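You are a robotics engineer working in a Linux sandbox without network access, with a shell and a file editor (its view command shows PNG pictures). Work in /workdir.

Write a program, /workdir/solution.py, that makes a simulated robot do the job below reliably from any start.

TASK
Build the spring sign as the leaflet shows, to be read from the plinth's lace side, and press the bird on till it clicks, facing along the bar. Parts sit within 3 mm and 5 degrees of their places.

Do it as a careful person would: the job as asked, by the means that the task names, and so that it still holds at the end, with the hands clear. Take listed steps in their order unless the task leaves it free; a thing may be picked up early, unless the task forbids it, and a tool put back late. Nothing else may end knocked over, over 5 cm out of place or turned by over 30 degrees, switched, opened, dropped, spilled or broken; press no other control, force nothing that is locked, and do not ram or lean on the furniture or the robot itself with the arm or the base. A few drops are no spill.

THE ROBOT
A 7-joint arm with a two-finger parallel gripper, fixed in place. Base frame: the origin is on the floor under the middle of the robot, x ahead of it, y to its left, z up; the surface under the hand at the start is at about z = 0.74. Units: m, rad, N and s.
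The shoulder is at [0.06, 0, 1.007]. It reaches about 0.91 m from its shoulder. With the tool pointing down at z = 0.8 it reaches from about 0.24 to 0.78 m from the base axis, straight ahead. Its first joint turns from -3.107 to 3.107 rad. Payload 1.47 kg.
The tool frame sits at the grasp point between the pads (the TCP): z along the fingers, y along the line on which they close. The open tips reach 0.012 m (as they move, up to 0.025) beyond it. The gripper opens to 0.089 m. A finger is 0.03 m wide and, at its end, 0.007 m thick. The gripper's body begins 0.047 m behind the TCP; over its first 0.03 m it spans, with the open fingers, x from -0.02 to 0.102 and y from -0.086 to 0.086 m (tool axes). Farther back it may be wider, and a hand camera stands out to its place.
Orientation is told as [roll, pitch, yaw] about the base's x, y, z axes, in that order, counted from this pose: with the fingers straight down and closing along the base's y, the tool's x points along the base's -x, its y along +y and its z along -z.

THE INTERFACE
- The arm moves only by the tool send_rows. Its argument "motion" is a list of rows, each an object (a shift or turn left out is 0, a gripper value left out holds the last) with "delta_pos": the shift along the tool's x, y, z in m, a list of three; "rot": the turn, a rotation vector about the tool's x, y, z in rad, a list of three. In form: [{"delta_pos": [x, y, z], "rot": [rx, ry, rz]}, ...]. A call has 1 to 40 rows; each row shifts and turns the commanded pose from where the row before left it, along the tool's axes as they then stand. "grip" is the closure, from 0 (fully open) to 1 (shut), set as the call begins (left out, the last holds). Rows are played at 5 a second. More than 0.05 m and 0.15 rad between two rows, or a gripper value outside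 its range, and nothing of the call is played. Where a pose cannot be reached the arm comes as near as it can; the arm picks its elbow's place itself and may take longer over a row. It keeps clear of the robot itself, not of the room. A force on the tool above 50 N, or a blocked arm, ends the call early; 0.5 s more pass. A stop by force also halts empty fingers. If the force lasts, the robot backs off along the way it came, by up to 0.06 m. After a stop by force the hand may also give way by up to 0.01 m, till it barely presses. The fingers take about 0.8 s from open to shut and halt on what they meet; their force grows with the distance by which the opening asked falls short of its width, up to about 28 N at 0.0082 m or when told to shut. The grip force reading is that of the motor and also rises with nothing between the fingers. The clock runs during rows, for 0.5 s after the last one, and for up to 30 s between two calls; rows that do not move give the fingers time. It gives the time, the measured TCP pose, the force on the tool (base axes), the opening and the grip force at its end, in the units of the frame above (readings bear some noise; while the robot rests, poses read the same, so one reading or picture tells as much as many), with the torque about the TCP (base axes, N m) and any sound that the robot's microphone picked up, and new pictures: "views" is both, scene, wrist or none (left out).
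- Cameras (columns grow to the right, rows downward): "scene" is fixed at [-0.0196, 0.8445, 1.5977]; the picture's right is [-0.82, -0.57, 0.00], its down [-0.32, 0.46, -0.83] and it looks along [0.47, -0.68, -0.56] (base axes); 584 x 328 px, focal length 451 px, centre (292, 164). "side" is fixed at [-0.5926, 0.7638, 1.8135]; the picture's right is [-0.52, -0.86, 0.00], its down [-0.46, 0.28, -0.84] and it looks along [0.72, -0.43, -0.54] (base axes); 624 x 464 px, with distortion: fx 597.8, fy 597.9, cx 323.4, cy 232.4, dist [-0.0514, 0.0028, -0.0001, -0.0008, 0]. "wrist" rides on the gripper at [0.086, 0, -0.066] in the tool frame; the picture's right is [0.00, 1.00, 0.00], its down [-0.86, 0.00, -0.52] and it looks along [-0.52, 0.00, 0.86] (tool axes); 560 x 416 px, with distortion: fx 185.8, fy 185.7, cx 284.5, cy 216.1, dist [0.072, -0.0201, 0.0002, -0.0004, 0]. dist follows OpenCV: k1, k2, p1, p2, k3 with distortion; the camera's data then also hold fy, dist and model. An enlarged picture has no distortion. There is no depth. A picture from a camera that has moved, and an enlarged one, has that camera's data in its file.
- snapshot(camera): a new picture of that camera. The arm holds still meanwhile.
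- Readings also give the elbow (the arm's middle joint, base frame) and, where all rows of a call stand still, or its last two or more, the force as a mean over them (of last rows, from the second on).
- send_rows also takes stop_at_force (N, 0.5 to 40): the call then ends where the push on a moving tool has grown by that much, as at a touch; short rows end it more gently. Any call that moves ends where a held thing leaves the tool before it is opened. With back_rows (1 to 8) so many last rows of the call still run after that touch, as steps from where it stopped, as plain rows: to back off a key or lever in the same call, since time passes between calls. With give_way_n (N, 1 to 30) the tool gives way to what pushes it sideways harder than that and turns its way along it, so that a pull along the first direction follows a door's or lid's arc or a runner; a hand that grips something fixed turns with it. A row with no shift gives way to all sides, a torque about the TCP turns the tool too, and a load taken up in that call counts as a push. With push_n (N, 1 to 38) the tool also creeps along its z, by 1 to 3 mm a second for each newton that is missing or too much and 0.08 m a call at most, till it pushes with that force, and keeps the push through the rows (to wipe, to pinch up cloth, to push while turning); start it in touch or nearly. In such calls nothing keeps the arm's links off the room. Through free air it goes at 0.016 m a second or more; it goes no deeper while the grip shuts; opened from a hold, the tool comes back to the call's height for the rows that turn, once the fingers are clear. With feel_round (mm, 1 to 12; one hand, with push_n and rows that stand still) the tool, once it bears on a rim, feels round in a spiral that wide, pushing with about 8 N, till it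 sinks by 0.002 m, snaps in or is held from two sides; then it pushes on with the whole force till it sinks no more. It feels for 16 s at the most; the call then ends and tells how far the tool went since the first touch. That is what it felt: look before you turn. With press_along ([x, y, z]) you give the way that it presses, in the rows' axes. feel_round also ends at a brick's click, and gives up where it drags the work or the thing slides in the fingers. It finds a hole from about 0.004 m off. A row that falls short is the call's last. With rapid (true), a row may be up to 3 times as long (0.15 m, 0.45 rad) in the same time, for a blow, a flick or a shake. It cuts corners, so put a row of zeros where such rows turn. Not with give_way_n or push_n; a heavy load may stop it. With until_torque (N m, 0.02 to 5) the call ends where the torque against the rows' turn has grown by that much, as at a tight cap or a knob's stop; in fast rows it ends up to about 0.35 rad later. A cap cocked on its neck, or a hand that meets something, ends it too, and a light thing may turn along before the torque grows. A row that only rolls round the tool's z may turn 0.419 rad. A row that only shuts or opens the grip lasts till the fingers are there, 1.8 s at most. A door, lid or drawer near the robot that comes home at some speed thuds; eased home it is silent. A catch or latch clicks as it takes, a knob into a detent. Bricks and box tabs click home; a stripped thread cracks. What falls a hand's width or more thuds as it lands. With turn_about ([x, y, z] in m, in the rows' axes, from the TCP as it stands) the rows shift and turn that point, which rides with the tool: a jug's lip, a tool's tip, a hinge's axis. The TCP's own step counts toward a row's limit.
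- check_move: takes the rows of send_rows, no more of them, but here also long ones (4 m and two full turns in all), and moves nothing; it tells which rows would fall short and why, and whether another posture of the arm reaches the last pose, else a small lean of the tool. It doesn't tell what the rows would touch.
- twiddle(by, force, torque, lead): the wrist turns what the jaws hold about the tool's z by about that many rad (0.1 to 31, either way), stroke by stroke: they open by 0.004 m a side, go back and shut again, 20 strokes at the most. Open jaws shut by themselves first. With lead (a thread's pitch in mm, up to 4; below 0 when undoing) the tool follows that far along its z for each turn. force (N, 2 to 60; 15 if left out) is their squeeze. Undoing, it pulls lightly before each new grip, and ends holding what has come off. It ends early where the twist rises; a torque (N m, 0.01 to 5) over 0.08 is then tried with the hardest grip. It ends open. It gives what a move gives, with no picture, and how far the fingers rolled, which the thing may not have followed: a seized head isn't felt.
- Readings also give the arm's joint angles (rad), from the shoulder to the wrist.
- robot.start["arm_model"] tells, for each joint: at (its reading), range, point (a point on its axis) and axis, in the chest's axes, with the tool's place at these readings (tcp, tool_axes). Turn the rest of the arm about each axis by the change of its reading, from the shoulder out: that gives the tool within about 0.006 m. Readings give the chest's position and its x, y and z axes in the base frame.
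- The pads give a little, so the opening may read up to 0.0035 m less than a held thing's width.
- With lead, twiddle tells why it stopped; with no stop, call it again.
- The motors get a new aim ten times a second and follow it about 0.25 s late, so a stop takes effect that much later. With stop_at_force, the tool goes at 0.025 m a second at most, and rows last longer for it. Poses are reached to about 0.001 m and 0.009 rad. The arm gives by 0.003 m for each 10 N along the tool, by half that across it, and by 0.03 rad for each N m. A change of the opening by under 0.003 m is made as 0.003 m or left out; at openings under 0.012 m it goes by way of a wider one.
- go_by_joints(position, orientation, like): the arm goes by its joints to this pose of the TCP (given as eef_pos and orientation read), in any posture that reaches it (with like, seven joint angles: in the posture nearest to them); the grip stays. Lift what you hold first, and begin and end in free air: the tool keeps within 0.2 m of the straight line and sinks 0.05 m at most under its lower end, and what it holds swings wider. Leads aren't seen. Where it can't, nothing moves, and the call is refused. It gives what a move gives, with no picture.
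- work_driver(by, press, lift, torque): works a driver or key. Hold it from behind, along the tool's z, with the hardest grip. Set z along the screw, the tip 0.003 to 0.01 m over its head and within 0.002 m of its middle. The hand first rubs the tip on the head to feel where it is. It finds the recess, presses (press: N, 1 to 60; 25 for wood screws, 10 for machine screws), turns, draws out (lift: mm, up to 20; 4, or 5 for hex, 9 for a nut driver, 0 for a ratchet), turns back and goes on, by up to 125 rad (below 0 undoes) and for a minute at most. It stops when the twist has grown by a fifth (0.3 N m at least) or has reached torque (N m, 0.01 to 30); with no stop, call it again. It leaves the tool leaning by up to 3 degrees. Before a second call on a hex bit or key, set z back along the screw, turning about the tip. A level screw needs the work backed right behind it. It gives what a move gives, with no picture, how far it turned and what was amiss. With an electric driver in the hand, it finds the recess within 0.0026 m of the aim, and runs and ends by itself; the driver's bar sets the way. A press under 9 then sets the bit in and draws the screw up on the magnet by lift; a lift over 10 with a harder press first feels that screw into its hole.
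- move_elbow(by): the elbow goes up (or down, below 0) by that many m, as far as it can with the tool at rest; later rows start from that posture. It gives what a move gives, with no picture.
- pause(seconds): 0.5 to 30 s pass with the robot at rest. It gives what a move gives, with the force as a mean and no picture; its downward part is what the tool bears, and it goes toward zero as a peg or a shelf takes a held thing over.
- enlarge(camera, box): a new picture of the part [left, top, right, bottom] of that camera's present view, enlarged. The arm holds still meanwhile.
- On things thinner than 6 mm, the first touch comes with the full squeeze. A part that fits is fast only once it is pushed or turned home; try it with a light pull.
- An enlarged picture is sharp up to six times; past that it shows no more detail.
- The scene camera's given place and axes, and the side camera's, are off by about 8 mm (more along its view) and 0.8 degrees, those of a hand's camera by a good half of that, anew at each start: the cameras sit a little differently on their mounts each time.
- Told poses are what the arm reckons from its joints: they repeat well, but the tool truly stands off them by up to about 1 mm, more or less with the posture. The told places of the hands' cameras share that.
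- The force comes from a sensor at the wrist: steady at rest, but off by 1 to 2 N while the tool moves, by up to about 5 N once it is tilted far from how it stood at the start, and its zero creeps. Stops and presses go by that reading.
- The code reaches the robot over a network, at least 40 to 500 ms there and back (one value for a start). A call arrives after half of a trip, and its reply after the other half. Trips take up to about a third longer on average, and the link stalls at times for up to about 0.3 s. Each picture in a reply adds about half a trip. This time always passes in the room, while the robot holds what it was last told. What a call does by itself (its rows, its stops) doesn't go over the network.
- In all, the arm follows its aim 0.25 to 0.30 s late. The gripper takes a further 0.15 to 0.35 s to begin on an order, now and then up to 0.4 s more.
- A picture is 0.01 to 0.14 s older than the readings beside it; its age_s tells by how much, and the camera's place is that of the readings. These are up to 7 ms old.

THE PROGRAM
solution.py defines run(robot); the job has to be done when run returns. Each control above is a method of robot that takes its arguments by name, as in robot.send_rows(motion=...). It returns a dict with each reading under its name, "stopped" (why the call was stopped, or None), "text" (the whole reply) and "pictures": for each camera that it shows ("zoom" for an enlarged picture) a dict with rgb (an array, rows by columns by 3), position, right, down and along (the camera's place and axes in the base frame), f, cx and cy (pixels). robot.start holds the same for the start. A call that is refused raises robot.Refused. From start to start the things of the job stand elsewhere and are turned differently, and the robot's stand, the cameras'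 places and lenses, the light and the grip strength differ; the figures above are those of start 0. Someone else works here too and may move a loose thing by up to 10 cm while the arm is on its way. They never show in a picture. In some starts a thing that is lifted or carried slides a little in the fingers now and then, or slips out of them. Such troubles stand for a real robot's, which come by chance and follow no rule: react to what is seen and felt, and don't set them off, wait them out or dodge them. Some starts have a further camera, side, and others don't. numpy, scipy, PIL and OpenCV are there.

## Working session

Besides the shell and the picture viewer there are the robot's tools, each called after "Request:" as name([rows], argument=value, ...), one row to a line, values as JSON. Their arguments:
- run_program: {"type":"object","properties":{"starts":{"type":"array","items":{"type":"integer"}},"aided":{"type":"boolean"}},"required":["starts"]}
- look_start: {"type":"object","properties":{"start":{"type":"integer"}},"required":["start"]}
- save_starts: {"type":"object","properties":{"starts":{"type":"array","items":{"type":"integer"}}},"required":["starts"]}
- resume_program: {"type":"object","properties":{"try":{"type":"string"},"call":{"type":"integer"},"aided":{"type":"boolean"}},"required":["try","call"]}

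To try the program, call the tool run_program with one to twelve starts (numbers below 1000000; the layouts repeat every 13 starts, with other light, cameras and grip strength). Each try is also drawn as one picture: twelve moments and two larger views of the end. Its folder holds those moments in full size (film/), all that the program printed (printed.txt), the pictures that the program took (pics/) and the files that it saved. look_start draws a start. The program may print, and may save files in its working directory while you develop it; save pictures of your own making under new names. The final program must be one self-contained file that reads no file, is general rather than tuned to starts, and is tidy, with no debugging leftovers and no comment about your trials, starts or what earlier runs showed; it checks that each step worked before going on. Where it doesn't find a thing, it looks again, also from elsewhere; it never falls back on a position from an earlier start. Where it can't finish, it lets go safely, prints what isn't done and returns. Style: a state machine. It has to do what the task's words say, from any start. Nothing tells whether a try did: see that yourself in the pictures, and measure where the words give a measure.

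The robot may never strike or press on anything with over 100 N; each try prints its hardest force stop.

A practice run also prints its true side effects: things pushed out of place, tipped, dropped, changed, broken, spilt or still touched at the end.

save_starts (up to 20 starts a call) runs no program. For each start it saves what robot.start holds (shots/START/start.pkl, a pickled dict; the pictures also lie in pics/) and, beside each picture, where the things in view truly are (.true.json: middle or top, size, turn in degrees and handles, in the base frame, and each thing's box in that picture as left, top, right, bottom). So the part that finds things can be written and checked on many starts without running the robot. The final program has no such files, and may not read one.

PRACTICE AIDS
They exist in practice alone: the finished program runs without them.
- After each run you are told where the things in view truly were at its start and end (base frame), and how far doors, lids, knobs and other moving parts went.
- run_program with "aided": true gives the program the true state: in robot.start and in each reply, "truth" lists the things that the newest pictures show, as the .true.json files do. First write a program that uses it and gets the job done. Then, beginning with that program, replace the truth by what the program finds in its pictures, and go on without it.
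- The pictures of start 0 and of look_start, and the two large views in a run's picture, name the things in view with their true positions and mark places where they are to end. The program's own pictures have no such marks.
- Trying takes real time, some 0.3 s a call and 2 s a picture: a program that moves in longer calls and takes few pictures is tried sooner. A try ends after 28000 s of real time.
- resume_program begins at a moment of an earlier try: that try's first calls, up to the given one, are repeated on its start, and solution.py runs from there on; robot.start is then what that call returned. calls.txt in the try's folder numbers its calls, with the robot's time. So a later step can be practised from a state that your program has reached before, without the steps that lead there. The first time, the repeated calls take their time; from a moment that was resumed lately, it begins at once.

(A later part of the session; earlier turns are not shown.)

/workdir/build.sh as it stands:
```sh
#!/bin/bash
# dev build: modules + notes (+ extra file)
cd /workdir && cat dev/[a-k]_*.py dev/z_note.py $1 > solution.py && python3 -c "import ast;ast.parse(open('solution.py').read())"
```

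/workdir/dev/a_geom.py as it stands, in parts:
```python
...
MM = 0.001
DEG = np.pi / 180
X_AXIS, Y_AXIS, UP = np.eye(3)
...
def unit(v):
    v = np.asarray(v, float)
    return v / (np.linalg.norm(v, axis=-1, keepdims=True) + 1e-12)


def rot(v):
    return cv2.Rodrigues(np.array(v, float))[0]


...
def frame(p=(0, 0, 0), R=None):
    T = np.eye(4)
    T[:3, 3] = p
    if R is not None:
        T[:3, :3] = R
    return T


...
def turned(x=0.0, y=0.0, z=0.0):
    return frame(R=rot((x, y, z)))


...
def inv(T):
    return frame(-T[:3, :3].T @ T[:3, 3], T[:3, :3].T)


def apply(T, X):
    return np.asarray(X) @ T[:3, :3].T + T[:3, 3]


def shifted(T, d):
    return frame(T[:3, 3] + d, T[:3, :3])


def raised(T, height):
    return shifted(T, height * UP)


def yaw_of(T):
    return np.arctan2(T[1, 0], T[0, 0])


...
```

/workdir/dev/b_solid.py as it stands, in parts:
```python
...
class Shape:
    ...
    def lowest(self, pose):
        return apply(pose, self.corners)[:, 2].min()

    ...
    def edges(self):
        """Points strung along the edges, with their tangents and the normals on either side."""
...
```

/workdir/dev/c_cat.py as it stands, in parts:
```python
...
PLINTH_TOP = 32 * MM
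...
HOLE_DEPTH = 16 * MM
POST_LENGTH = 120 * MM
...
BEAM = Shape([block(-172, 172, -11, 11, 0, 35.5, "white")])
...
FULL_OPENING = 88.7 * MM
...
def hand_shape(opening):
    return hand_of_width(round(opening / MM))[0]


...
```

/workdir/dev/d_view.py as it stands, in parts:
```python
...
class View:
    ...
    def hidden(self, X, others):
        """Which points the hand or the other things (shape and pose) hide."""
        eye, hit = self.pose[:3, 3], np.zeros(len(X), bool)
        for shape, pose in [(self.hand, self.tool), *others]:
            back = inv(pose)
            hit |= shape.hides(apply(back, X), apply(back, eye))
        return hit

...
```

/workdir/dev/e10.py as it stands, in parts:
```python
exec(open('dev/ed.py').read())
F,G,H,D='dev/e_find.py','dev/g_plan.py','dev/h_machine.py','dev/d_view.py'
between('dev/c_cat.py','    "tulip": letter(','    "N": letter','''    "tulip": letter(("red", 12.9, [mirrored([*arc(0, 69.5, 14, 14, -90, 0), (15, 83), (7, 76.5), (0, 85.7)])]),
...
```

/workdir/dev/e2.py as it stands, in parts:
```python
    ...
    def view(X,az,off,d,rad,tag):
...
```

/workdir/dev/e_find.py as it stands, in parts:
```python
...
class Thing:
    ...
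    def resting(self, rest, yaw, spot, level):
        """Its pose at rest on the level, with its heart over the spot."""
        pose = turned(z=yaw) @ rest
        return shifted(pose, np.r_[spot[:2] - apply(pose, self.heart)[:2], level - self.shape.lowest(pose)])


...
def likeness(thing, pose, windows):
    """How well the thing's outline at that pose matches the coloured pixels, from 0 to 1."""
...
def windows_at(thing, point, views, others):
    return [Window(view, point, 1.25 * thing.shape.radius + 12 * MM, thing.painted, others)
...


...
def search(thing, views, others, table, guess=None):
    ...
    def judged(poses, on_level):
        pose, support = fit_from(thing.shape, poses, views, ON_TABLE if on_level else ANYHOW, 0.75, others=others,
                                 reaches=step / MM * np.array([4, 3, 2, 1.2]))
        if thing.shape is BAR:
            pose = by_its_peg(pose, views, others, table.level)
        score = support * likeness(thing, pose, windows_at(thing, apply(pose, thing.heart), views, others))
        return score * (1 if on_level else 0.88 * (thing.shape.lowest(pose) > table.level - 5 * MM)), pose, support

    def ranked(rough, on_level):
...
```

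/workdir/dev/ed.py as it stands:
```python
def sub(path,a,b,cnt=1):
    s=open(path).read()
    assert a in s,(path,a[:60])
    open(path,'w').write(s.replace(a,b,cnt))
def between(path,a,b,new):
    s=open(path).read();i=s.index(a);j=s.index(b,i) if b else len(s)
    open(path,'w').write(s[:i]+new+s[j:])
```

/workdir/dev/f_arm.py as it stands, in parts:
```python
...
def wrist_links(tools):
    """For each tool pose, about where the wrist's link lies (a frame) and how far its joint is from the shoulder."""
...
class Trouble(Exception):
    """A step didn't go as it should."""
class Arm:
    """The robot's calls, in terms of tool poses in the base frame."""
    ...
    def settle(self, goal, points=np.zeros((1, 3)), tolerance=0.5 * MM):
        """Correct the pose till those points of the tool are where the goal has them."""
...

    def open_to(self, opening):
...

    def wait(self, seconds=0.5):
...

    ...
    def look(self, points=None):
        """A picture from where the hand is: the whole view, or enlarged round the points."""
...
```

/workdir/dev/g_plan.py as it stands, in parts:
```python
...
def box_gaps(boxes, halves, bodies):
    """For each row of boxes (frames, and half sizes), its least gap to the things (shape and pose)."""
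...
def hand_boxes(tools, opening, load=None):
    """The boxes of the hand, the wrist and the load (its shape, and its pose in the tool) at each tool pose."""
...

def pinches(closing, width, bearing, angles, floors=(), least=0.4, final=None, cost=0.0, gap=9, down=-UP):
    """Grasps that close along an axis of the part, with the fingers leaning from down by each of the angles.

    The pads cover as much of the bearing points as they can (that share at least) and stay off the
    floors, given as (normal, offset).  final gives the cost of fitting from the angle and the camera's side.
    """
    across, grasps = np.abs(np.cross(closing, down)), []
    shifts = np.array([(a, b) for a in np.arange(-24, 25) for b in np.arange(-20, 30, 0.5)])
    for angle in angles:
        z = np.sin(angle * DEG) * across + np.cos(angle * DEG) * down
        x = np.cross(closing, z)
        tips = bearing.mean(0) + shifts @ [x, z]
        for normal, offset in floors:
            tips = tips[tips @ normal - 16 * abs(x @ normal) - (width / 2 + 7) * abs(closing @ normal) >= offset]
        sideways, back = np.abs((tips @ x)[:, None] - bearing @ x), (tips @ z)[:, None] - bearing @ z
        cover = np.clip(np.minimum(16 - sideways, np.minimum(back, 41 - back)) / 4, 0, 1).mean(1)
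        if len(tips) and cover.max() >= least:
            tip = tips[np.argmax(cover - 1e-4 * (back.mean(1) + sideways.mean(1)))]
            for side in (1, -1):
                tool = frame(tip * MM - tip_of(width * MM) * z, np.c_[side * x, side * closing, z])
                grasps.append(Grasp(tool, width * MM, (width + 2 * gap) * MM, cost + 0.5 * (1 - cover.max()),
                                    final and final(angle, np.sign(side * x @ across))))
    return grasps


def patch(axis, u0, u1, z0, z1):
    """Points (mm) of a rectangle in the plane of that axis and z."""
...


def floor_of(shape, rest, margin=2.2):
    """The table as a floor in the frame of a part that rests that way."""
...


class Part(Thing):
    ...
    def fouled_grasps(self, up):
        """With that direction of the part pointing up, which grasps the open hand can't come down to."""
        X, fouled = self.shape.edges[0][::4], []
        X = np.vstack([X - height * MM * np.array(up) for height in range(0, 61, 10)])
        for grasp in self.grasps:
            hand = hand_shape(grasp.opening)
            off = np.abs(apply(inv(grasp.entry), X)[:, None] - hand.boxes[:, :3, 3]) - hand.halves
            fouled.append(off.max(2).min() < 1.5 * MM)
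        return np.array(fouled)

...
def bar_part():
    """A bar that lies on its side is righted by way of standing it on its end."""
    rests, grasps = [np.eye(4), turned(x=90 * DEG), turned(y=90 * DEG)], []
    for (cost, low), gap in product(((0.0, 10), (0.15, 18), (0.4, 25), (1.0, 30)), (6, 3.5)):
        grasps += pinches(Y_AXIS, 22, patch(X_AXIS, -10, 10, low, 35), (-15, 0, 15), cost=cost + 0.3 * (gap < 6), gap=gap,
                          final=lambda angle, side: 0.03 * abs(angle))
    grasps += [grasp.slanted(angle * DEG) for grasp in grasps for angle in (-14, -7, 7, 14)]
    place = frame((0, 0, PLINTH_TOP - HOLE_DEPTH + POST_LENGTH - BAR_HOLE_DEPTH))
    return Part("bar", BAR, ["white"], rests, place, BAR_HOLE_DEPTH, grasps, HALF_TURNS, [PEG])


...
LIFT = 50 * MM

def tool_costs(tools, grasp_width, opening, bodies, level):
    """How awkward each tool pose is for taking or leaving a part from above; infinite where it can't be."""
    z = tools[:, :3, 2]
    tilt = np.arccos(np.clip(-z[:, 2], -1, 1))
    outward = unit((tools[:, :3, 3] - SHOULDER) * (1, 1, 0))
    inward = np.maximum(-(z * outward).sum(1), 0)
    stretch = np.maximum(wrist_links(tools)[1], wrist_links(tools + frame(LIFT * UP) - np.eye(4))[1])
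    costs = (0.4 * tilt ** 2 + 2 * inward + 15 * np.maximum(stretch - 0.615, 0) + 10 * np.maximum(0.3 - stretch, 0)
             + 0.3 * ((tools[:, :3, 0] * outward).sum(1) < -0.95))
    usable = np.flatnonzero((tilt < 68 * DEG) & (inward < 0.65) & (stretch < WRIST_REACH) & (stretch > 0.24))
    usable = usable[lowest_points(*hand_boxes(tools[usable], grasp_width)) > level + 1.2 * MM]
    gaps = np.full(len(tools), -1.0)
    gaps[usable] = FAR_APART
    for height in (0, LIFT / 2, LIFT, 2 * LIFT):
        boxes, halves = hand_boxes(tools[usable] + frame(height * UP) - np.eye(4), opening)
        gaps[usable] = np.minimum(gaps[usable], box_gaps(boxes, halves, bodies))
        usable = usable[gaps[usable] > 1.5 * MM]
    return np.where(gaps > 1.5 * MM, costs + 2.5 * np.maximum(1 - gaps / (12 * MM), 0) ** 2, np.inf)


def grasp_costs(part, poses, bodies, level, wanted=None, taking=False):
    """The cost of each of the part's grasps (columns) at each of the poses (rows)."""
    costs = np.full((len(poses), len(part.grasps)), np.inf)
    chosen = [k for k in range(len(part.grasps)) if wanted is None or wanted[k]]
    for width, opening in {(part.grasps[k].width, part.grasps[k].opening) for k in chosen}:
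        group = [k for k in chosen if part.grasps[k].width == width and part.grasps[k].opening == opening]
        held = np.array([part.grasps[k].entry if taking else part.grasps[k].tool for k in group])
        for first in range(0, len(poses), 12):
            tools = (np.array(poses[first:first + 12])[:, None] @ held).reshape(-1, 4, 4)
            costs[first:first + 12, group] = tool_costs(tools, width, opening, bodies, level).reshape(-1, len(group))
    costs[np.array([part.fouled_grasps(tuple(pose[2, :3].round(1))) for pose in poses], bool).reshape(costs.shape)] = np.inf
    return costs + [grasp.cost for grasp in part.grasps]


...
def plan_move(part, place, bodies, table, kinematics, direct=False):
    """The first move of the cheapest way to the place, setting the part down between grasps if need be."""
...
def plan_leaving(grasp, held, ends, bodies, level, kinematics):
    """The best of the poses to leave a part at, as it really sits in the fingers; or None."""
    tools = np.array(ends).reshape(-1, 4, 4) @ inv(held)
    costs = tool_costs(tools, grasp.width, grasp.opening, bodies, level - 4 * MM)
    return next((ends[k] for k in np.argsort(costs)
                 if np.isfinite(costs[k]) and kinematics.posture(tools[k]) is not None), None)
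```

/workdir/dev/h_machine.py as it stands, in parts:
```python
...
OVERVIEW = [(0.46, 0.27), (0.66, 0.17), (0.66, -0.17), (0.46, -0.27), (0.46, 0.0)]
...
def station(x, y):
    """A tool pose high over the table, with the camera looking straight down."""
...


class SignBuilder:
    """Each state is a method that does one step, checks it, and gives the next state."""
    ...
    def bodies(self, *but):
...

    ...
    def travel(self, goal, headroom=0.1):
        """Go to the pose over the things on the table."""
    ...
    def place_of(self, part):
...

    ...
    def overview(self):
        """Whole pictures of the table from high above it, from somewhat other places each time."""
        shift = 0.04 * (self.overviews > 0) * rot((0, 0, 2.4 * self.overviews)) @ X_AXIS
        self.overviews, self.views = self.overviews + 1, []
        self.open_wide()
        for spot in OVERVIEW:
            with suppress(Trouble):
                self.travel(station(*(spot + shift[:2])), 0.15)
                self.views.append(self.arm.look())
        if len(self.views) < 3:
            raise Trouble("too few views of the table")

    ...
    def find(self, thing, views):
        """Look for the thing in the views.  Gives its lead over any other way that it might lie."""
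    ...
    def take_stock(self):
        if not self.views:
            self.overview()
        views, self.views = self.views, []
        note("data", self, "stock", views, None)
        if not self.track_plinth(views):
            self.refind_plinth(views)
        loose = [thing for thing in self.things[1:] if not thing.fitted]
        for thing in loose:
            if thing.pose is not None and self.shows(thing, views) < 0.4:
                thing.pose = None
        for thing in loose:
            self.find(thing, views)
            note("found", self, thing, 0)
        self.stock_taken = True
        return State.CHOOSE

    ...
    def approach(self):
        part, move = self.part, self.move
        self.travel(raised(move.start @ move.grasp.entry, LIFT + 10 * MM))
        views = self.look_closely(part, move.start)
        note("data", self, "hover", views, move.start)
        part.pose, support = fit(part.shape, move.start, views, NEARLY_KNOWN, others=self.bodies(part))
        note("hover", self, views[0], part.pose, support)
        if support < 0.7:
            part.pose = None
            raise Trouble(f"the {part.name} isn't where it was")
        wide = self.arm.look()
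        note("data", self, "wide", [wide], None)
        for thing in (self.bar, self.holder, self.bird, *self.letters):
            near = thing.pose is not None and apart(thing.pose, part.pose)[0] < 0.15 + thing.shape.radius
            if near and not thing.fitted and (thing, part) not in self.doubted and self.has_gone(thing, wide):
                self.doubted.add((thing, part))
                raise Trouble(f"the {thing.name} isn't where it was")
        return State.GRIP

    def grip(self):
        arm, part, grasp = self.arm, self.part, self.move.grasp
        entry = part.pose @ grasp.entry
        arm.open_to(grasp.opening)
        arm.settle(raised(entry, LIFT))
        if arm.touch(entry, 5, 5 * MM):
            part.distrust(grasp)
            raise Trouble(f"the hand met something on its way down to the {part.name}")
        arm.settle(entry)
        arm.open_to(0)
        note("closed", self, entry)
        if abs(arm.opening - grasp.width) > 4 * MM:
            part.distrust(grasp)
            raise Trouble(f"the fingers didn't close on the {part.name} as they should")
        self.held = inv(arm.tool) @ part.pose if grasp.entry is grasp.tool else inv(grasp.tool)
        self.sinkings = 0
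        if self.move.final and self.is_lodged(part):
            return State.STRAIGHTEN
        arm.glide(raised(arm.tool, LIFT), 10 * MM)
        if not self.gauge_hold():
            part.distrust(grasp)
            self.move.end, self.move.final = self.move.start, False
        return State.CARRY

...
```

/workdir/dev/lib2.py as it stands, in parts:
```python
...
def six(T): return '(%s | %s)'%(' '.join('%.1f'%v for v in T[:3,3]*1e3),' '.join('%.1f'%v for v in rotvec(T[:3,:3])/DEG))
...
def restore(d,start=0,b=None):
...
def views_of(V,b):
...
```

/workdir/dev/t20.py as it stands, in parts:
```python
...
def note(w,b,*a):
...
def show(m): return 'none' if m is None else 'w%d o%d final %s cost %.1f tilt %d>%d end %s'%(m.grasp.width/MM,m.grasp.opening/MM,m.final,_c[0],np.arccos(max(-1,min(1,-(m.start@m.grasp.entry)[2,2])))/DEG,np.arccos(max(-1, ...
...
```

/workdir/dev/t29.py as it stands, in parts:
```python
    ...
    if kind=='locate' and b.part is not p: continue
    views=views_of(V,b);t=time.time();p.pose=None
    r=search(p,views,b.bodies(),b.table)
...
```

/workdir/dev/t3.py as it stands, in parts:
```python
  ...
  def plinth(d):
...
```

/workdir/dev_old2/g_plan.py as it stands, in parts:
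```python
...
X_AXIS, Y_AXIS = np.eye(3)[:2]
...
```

View /workdir/v/a.jpg

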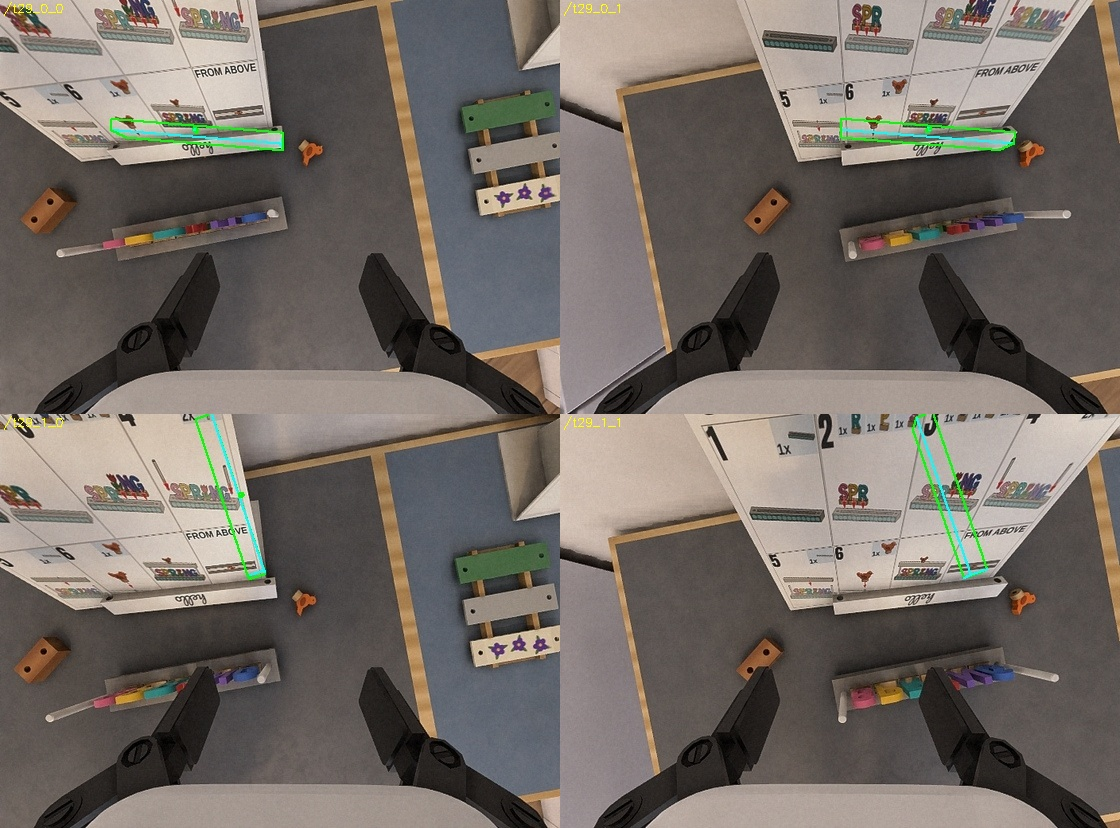

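```bash
cd /workdir && grep "found leaflet" runs/019_start33/notes.txt | cut -c1-120; grep -h "found leaflet" runs/019_start{27,29,34}/notes.txt | cut -c1-120; python3 - <<'EOF'
import json
for o in json.load(open('/workdir/shots/7/pics/000_wrist.true.json')) if __import__('os').path.exists('/workdir/shots/7/pics/000_wrist.true.json') else []:
    if 'leaf' in str(o) or 'card' in str(o): print(o)
EOF
ls shots/7 shots/7/pics
```

```text
 41 c22 found leaflet: lead 0.00 (804.3 61.7 742.6 | -0.1 0.2 -83.2)
200 c90 found leaflet: lead 0.00 (804.4 61.5 742.6 | 0.1 0.3 -83.0)
224 c106 found leaflet: lead 0.00 (804.7 63.9 742.4 | -0.0 0.0 -83.2)
323 c196 found leaflet: lead 0.00 (804.4 61.1 742.6 | -0.0 0.2 -83.2)
527 c442 found leaflet: lead 0.00 (789.6 61.4 742.3 | -0.1 -0.1 -84.2)
541 c454 found leaflet: lead 0.00 (787.9 60.7 742.6 | -0.4 -0.2 -84.2)
553 c466 found leaflet: lead 0.00 (788.7 61.4 742.6 | -0.4 -0.1 -84.1)
564 c477 found leaflet: lead 0.00 (790.3 60.9 742.7 | -0.5 -0.1 -84.3)
575 c488 found leaflet: lead 0.00 (787.4 60.3 742.5 | -0.1 0.1 -84.0)
586 c500 found leaflet: lead 0.00 (789.1 60.6 742.3 | -0.1 -0.1 -84.0)
596 c511 found leaflet: lead 0.00 (788.8 60.4 742.4 | -0.3 -0.2 -84.2)
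606 c523 found leaflet: lead 0.00 (788.3 61.4 742.5 | -0.3 -0.1 -84.1)
619 c534 found leaflet: lead 0.00 (789.9 61.4 742.6 | -0.4 -0.2 -84.2)
631 c546 found leaflet: lead 0.00 (788.0 61.3 742.8 | -0.6 -0.2 -84.2)
649 c565 found leaflet: lead 0.00 (807.0 62.9 742.4 | 0.2 0.2 -82.3)
668 c586 found leaflet: lead 0.00 (789.5 61.0 742.4 | -0.2 -0.1 -84.1)
687 c605 found leaflet: lead 0.00 (798.6 62.4 742.5 | 0.0 0.2 -85.1)
703 c622 found leaflet: lead 0.00 (799.1 64.0 742.6 | 0.1 0.3 -85.1)
721 c640 found leaflet: lead 0.00 (797.2 64.6 742.3 | 0.3 0.1 -85.2)
739 c658 found leaflet: lead 0.00 (798.5 63.1 742.4 | 0.5 0.3 -85.0)
756 c675 found leaflet: lead 0.00 (798.3 64.9 742.3 | 0.6 0.2 -85.1)
775 c694 found leaflet: lead 0.00 (797.7 63.8 742.2 | 0.7 0.2 -85.1)
 35 c23 found leaflet: lead 0.00 (821.6 9.7 743.5 | -0.1 0.0 -80.4)
197 c115 found leaflet: lead 0.00 (821.5 9.9 743.8 | -0.0 0.1 -80.4)
377 c293 found leaflet: lead 0.00 (821.2 10.2 743.9 | -0.1 0.2 -80.4)
430 c351 found leaflet: lead 0.00 (821.6 10.1 744.1 | -0.1 0.2 -80.3)
548 c506 found leaflet: lead 0.00 (820.6 10.3 744.4 | -0.2 0.2 -80.4)
559 c521 found leaflet: lead 0.00 (820.4 9.9 744.5 | -0.1 0.3 -80.3)
 44 c23 found leaflet: lead 0.00 (812.3 -30.6 742.8 | 0.1 0.1 -78.3)
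269 c181 found leaflet: lead 0.00 (813.4 -30.8 742.8 | 0.2 0.1 -78.4)
458 c395 found leaflet: lead 0.00 (814.8 -29.4 743.0 | 0.1 -0.0 -78.3)
472 c410 found leaflet: lead 0.00 (815.2 -30.2 743.2 | 0.2 0.2 -78.2)
495 c438 found leaflet: lead 0.00 (814.6 -29.6 743.1 | -0.0 0.1 -78.3)
509 c454 found leaflet: lead 0.00 (815.0 -29.4 743.2 | -0.0 0.1 -78.3)
 43 c22 found leaflet: lead 0.00 (829.9 37.7 742.6 | -0.0 -0.0 -76.1)
211 c126 found leaflet: lead 0.00 (829.7 37.4 742.8 | 0.0 0.1 -76.1)
290 c196 found leaflet: lead 0.00 (830.4 36.8 742.8 | -0.0 0.2 -76.0)
390 c314 found leaflet: lead 0.00 (829.5 37.1 742.6 | -0.0 -0.1 -76.1)
shots/7:
pics
start.pkl

shots/7/pics:
000_scene.json
000_scene.png
000_scene.true.json
000_side.json
000_side.png
000_side.true.json
000_wrist.json
000_wrist.png
000_wrist.true.json
```

```bash
cd /workdir && cat > /tmp/e3.py <<'EOF'
exec(open('dev/ed.py').read())
H='dev/h_machine.py';E='dev/e_find.py'
sub(H,'''        for thing in loose:
            self.find(thing, views)
''','''        for thing in loose[self.leaflet.pose is not None:]:
            self.find(thing, views)
''')
sub(E,'''        score = support * likeness(thing, pose, windows_at(thing, apply(pose, thing.heart), views, others))
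        return score * (1 if on_level else 0.88 * (thing.shape.lowest(pose) > table.level - 5 * MM)), pose, support
''','''        heart = apply(pose, thing.heart)
        if thing.shape.lowest(pose) < table.level - 5 * MM or all(view.hidden(heart[None], others)[0] for view in views):
            return 0.0, pose, 0.0
        score = support * likeness(thing, pose, windows_at(thing, heart, views, others))
        return score * (1 if on_level else 0.88), pose, support
''')
sub('dev/t29.py',"    views=views_of(V,b);","    if st==33: b.leaflet.pose=frame((.8044,.0615,.7426),rot((0,0,-83.2*DEG)))\n    views=views_of(V,b);")
EOF
python3 /tmp/e3.py; OMP_NUM_THREADS=1 python3 dev/t29.py 019 33 bar 429 15 | cut -c1-100 | grep -v "^   0.[01]"
```

```text
442 stock 6s 
454 stock 8s 
   0.42 0.61 (801.8 5.9 740.1 | 0.1 0.0 -83.7) up [-0.  0.  1.] 
   0.41 0.60 (801.8 5.5 740.0 | 0.0 -0.0 96.3) up [ 0. -0.  1.] 
   0.34 0.54 (791.6 4.4 751.0 | 66.3 73.8 73.8) up [ 0.  1. -0.]
466 stock 7s 
477 stock 8s 
488 stock 9s 
   0.46 0.65 (801.6 4.9 740.1 | 0.1 -0.2 96.3) up [ 0. -0.  1.] 
   0.45 0.65 (801.6 4.9 740.0 | 0.1 0.0 -83.7) up [-0.  0.  1.] 
   0.37 0.57 (828.1 7.8 751.1 | -66.1 -73.9 73.9) up [ 0. -1.  0.]
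500 stock 7s 
   0.28 0.44 (456.5 592.6 775.0 | -15.4 167.0 -54.1) up [-0.01 -0.59 -0.81] 
   0.22 0.36 (814.5 5.1 740.0 | -0.0 0.0 91.9) up [-0.  0.  1.] 
   0.20 0.32 (472.2 537.6 812.9 | 39.2 -161.8 -7.5) up [ 0.2   0.14 -0.97]
511 stock 9s 
   0.45 0.64 (803.1 5.1 740.0 | 0.1 -0.2 96.2) up [ 0. -0.  1.] 
   0.44 0.63 (803.1 5.7 740.0 | 0.1 0.0 -83.8) up [-0.  0.  1.] 
523 stock 9s 
   0.42 0.61 (803.0 5.4 740.1 | 0.1 -0.1 96.3) up [ 0. -0.  1.] 
   0.42 0.60 (803.0 5.4 740.0 | 0.0 0.0 -83.7) up [-0.  0.  1.] 
534 stock 5s 
546 stock 9s 
   0.45 0.65 (802.2 6.4 740.1 | 0.1 -0.1 96.4) up [ 0. -0.  1.] 
   0.44 0.65 (802.2 6.4 740.0 | 0.1 0.0 -83.6) up [-0.  0.  1.] 
   0.36 0.56 (791.7 5.2 751.0 | 66.2 74.0 74.0) up [ 0.  1. -0.]
555 locate 5s 
   0.38 0.56 (816.4 6.5 779.0 | -101.3 -114.4 34.4) up [ 0.02 -0.56 -0.83] 
   0.36 0.47 (791.4 8.3 751.0 | 66.1 73.9 73.9) up [-0.  1.  0.] 
   0.35 0.53 (815.8 5.5 780.8 | 114.8 -100.5 -32.7) up [-0.03  0.56 -0.83]
565 stock 7s 
571 locate 5s 
   0.46 0.67 (816.4 6.5 778.7 | 113.0 -100.9 -32.0) up [-0.01  0.57 -0.82] 
   0.38 0.48 (826.4 12.0 751.0 | -66.3 -73.8 73.8) up [-0. -1. -0.] 
   0.37 0.45 (826.5 11.4 751.0 | 72.1 -64.7 -64.7) up [ 0.  1. -0.]
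586 stock 10s 
   0.42 0.61 (803.7 6.2 740.1 | 0.1 0.1 -83.8) up [-0.  0.  1.] 
   0.41 0.60 (803.7 6.2 740.0 | 0.0 -0.1 96.2) up [ 0. -0.  1.] 
595 locate 4s 
   0.51 0.77 (816.4 6.7 778.9 | 113.2 -100.8 -32.0) up [-0.01  0.57 -0.82] 
   0.39 0.58 (816.4 6.7 779.0 | 113.2 -100.8 -32.0) up [-0.01  0.57 -0.82] 
   0.37 0.46 (791.2 7.7 751.0 | 66.2 73.9 73.9) up [-0.  1.  0.]
```

```bash
cd /workdir && cat > /tmp/e4.py <<'EOF'
exec(open('dev/ed.py').read())
H='dev/h_machine.py';G='dev/g_plan.py'
sub(G,'''def pinches(''','''def way_in(tools, up=UP):
    """The way up from a grasp that keeps the pads clear of a part: upright, unless the part leans."""
    closing = tools[..., :3, 1]
    return unit(up - (closing @ up)[..., None] * closing)


def pinches(''')
between(G,'''        X, fouled = self.shape.edges[0][::4], []''','''        return np.array(fouled)''','''        fouled = []
        for grasp in self.grasps:
            hand, way = hand_shape(grasp.opening), way_in(grasp.tool, unit(up))
            X = np.vstack([self.shape.edges[0][::4] - height * MM * way for height in range(0, 61, 10)])
            off = np.abs(apply(inv(grasp.entry), X)[:, None] - hand.boxes[:, :3, 3]) - hand.halves
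            fouled.append(off.max(2).min() < 1.5 * MM)
''')
sub(G,'def tool_costs(tools, grasp_width, opening, bodies, level):','def tool_costs(tools, ways, grasp_width, opening, bodies, level):')
sub(G,'''    """How awkward each tool pose is for taking or leaving a part from above; infinite where it can't be."""
    z = tools[:, :3, 2]
''','''    """How awkward each tool pose is for taking or leaving a part along its way up; infinite where it can't be."""
    z, rise = tools[:, :3, 2], np.zeros_like(tools)
    rise[:, :3, 3] = ways
''')
sub(G,'wrist_links(tools + frame(LIFT * UP) - np.eye(4))[1]','wrist_links(tools + LIFT * rise)[1]')
sub(G,'hand_boxes(tools[usable] + frame(height * UP) - np.eye(4), opening)','hand_boxes(tools[usable] + height * rise[usable], opening)')
between(G,'''        held = np.array([part.grasps[k].entry if taking''','''    costs[np.array([part.fouled''','''        square = np.array([part.grasps[k].tool for k in group])
        held = np.array([part.grasps[k].entry for k in group]) if taking else square
        for first in range(0, len(poses), 12):
            tools, squares = ((np.array(poses[first:first + 12])[:, None] @ T).reshape(-1, 4, 4) for T in (held, square))
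            costs[first:first + 12, group] = tool_costs(tools, way_in(squares), width, opening, bodies,
                                                        level).reshape(-1, len(group))
''')
sub(G,'costs = tool_costs(tools, grasp.width, grasp.opening, bodies, level - 4 * MM)','costs = tool_costs(tools, UP, grasp.width, grasp.opening, bodies, level - 4 * MM)')
sub(G,'''    place = frame((0, 0, PLINTH_TOP - HOLE_DEPTH + POST_LENGTH''','''    for leans, rest in (((-50, -40, 40, 50), np.eye(4)), ((-140, -130, 130, 140), turned(x=np.pi))):
        grasps += pinches(Y_AXIS, 22, patch(X_AXIS, -10, 10, 10, 25), leans, [floor_of(BEAM, rest)], cost=0.5, gap=6)
    for side, x, (cost, low, gap) in product((1, -1), (-32, 32), ((0.3, -6, 6), (1.0, 4, 4))):
        bearing = np.array([(x + u, side * y, 17.75) for u in (-8, 0, 8) for y in np.linspace(low, 10, 5)])
        grasps += pinches(UP, 35.5, bearing, (-50, -40, 0, 40, 50), [floor_of(BEAM, turned(x=side * 90 * DEG))],
                          cost=cost, gap=gap, down=-side * Y_AXIS)
    place = frame((0, 0, PLINTH_TOP - HOLE_DEPTH + POST_LENGTH''')
sub(H,'''        self.travel(raised(move.start @ move.grasp.entry, LIFT + 10 * MM))''','''        self.travel(shifted(move.start @ move.grasp.entry, (LIFT + 10 * MM) * way_in(move.start @ move.grasp.tool)))''')
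sub(H,'''        arm.settle(raised(entry, LIFT))''','''        arm.settle(shifted(entry, LIFT * way_in(part.pose @ grasp.tool)))''')
sub(H,'''        for spot in OVERVIEW:
            with suppress(Trouble):
                self.travel(station(*(spot + shift[:2])), 0.15)
                self.views.append(self.arm.look())
''','''        stations = [station(*(spot + shift[:2])) for spot in OVERVIEW]
        for tool, gap in zip(stations, box_gaps(*hand_boxes(stations, FULL_OPENING), self.bodies())):
            with suppress(Trouble):
                self.travel(raised(tool, 0.1 * (gap < 30 * MM)), 0.15)
                self.views.append(self.arm.look())
''')
EOF
python3 /tmp/e4.py; ./build.sh; cat > dev/t30.py <<'EOF'
exec(open('dev/t20.py').read().split('run=sys.argv')[0])
run=sys.argv[1]
for st in map(int,sys.argv[2:]):
    S=pickle.load(open(f'runs/{run}_start{st}/states.pkl','rb'))
    k=min(c for c,(n,d) in S.items() if n in('LOCATE',))
    for dy in (0,):
        b=restore(S[k][1],st);t=time.time()
        for p in b.parts[:-2]: p.pose=b.place_of(p)
        p=b.bar;T=p.pose;p.pose=p.resting(p.rests[1],yaw_of(T),apply(T,(0,dy,0)),b.level)
        print(st,six(p.pose),'rel',six(inv(b.plinth.pose)@T))
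        for i in range(4):
            m=plan_move(p,b.place_of(p),b.bodies(p),b.table,b.arm.kinematics)
            print('  ',p.name,show(m),'%.1fs'%(time.time()-t))
            if m is None or m.final: break
            p.pose=m.end
EOF
OMP_NUM_THREADS=1 python3 dev/t30.py 019 27 28 29 30 31 32 33 34 36 37 38 | cut -c1-130
```

```text
27 (729.1 -72.1 752.0 | 67.0 72.7 72.7) rel (25.8 107.0 -0.1 | 0.0 0.2 173.5)
   bar w35 o47 final False cost 9.3 tilt 40>50 end (517.8 -200.0 913.0 | -127.3 0.0 127.3) 2.4s
   bar w22 o34 final False cost 5.5 tilt 40>50 end (500.0 -200.0 741.0 | 0.0 0.0 90.0) 3.5s
   bar w22 o34 final True cost 0.0 tilt 0>0 end (636.8 -66.0 863.2 | 0.0 -0.0 -78.9) 3.7s
28 (711.5 86.4 750.5 | 63.8 77.3 77.3) rel (-38.1 66.1 0.0 | 0.1 0.1 179.9)
   bar none 0.7s
29 (772.5 31.7 751.5 | 74.2 -61.0 -61.0) rel (0.1 120.3 -0.3 | -0.1 -0.0 0.0)
   bar w35 o47 final False cost 9.3 tilt 40>50 end (537.8 280.0 912.5 | -127.3 0.0 127.3) 0.7s
   bar w22 o34 final False cost 4.8 tilt 40>50 end (520.0 280.0 740.5 | 0.0 0.0 0.0) 1.7s
   bar w22 o34 final True cost 0.0 tilt 0>0 end (636.9 5.0 862.8 | 0.1 0.0 -78.9) 1.9s
30 (718.3 115.6 751.3 | 76.5 -56.7 -56.7) rel (-21.2 69.1 -0.1 | -0.1 0.0 5.8)
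   bar w35 o43 final False cost 13.3 tilt 40>50 end (515.4 -31.1 912.3 | 110.4 29.6 -110.4) 0.8s
   bar w22 o34 final False cost 5.7 tilt 40>50 end (500.0 -40.0 740.3 | -0.0 -0.0 -90.0) 1.6s
   bar w22 o34 final True cost 0.0 tilt 0>0 end (637.5 76.1 862.3 | 0.1 0.0 -78.8) 1.8s
31 (731.9 -7.0 751.4 | 70.6 -67.1 -67.1) rel (26.3 73.7 -0.2 | -0.1 0.0 -8.2)
   bar w35 o47 final False cost 9.7 tilt 50>40 end (588.9 -295.4 912.4 | -90.7 52.4 90.7) 0.7s
   bar w22 o34 final False cost 4.7 tilt 40>50 end (580.0 -300.0 740.4 | -0.0 -0.0 -150.0) 1.2s
   bar w22 o34 final True cost 0.0 tilt 0>0 end (636.7 3.9 862.5 | -0.0 -0.1 -78.9) 1.5s
32 (687.5 59.5 751.4 | 55.5 87.3 87.3) rel (-47.4 77.1 -0.3 | -0.0 -0.2 -166.2)
   bar w35 o47 final False cost 12.9 tilt 0>0 end (442.3 60.0 751.4 | 69.3 69.3 69.3) 0.8s
   bar w35 o47 final False cost 10.3 tilt 50>40 end (440.0 197.8 912.4 | 69.3 69.3 -69.3) 1.6s
   bar w22 o34 final False cost 5.0 tilt 50>40 end (440.0 200.0 740.4 | 0.0 0.0 120.0) 2.6s
   bar w22 o34 final True cost 0.0 tilt 0>0 end (637.2 5.4 862.7 | 0.0 -0.0 -78.7) 2.8s
33 (717.9 -8.2 751.0 | 74.1 -61.1 -61.1) rel (26.7 57.5 0.0 | -0.1 0.0 0.2)
   bar none 0.8s
34 (734.5 -53.8 751.2 | 66.7 73.2 73.2) rel (78.1 101.9 -0.0 | 0.0 0.1 174.2)
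   bar w35 o47 final False cost 9.8 tilt 40>50 end (637.8 -300.0 912.2 | -127.3 0.0 127.3) 0.7s
   bar w22 o34 final False cost 4.7 tilt 50>40 end (620.0 -300.0 740.2 | 0.0 0.0 30.0) 1.2s
   bar w22 o34 final True cost 0.0 tilt 0>0 end (637.1 4.8 862.2 | 0.1 0.0 -78.9) 1.4s
36 (772.2 32.0 751.2 | 74.2 -61.0 -61.0) rel (0.0 120.2 -0.0 | -0.2 0.0 -0.0)
   bar w35 o47 final False cost 9.3 tilt 40>50 end (537.8 280.0 912.2 | -127.3 0.0 127.3) 0.8s
   bar w22 o34 final False cost 4.8 tilt 40>50 end (520.0 280.0 740.2 | 0.0 0.0 60.0) 1.6s
   bar w22 o34 final True cost 0.0 tilt 0>0 end (636.8 5.2 862.2 | 0.1 0.0 -78.9) 1.9s
37 (731.7 -85.2 752.2 | 70.7 -66.9 -66.9) rel (35.0 72.5 -0.0 | -0.1 -0.1 -7.8)
   bar w35 o47 final False cost 9.9 tilt 50>40 end (528.9 -315.4 913.2 | -90.7 52.4 90.7) 0.7s
   bar w22 o34 final False cost 4.8 tilt 50>40 end (520.0 -300.0 741.2 | 0.0 0.0 90.0) 1.3s
   bar w22 o34 final True cost 0.0 tilt 0>0 end (636.1 -65.7 863.2 | 0.1 0.0 -79.0) 1.6s
38 (709.2 23.8 750.3 | 75.0 -59.4 -59.4) rel (-3.4 57.9 -0.0 | -0.0 0.0 1.9)
   bar none 0.7s
```

```bash
cd /workdir && cat > dev/x3.py <<'EOF'


import random as _r
_r.seed()
_carry=SignBuilder.carry;_follow=Arm.follow;_done=set();_armed=[None]
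CH={'bar':.65,'bird':.25,'left post':.4,'right post':.4}
def carry(self):
    n=self.part.name
    if n not in _done and _r.random()<CH.get(n,.08) and (n!='bar' or self.move.final):
        _done.add(n);_armed[0]=(self,_r.uniform(0 if n in CH else .6,1)**(1.5 if n in CH else 1))
    _done.update([n]*(n!='bird' and self.move.final))
    return _carry(self)
def follow(self,poses,**o):
    if _armed[0] is None: return _follow(self,poses,**o)
    (b,s),_armed[0]=_armed[0],None
    k=int(s*(len(poses)-1))
    if k: _follow(self,poses[:k])
    note('inject',b,k,len(poses),self.tool)
    _follow(self,poses[k:k+1]+poses[k:k+1],grip=float(np.clip(1-(self.opening+.012)/FULL_OPENING,0,1)))
    self.wait(1.0);self.open_to(0)
    raise Trouble('injected: the held thing left the tool')
SignBuilder.carry=carry;Arm.follow=follow
EOF
./build.sh dev/x3.py
```

```text
(no output)
```

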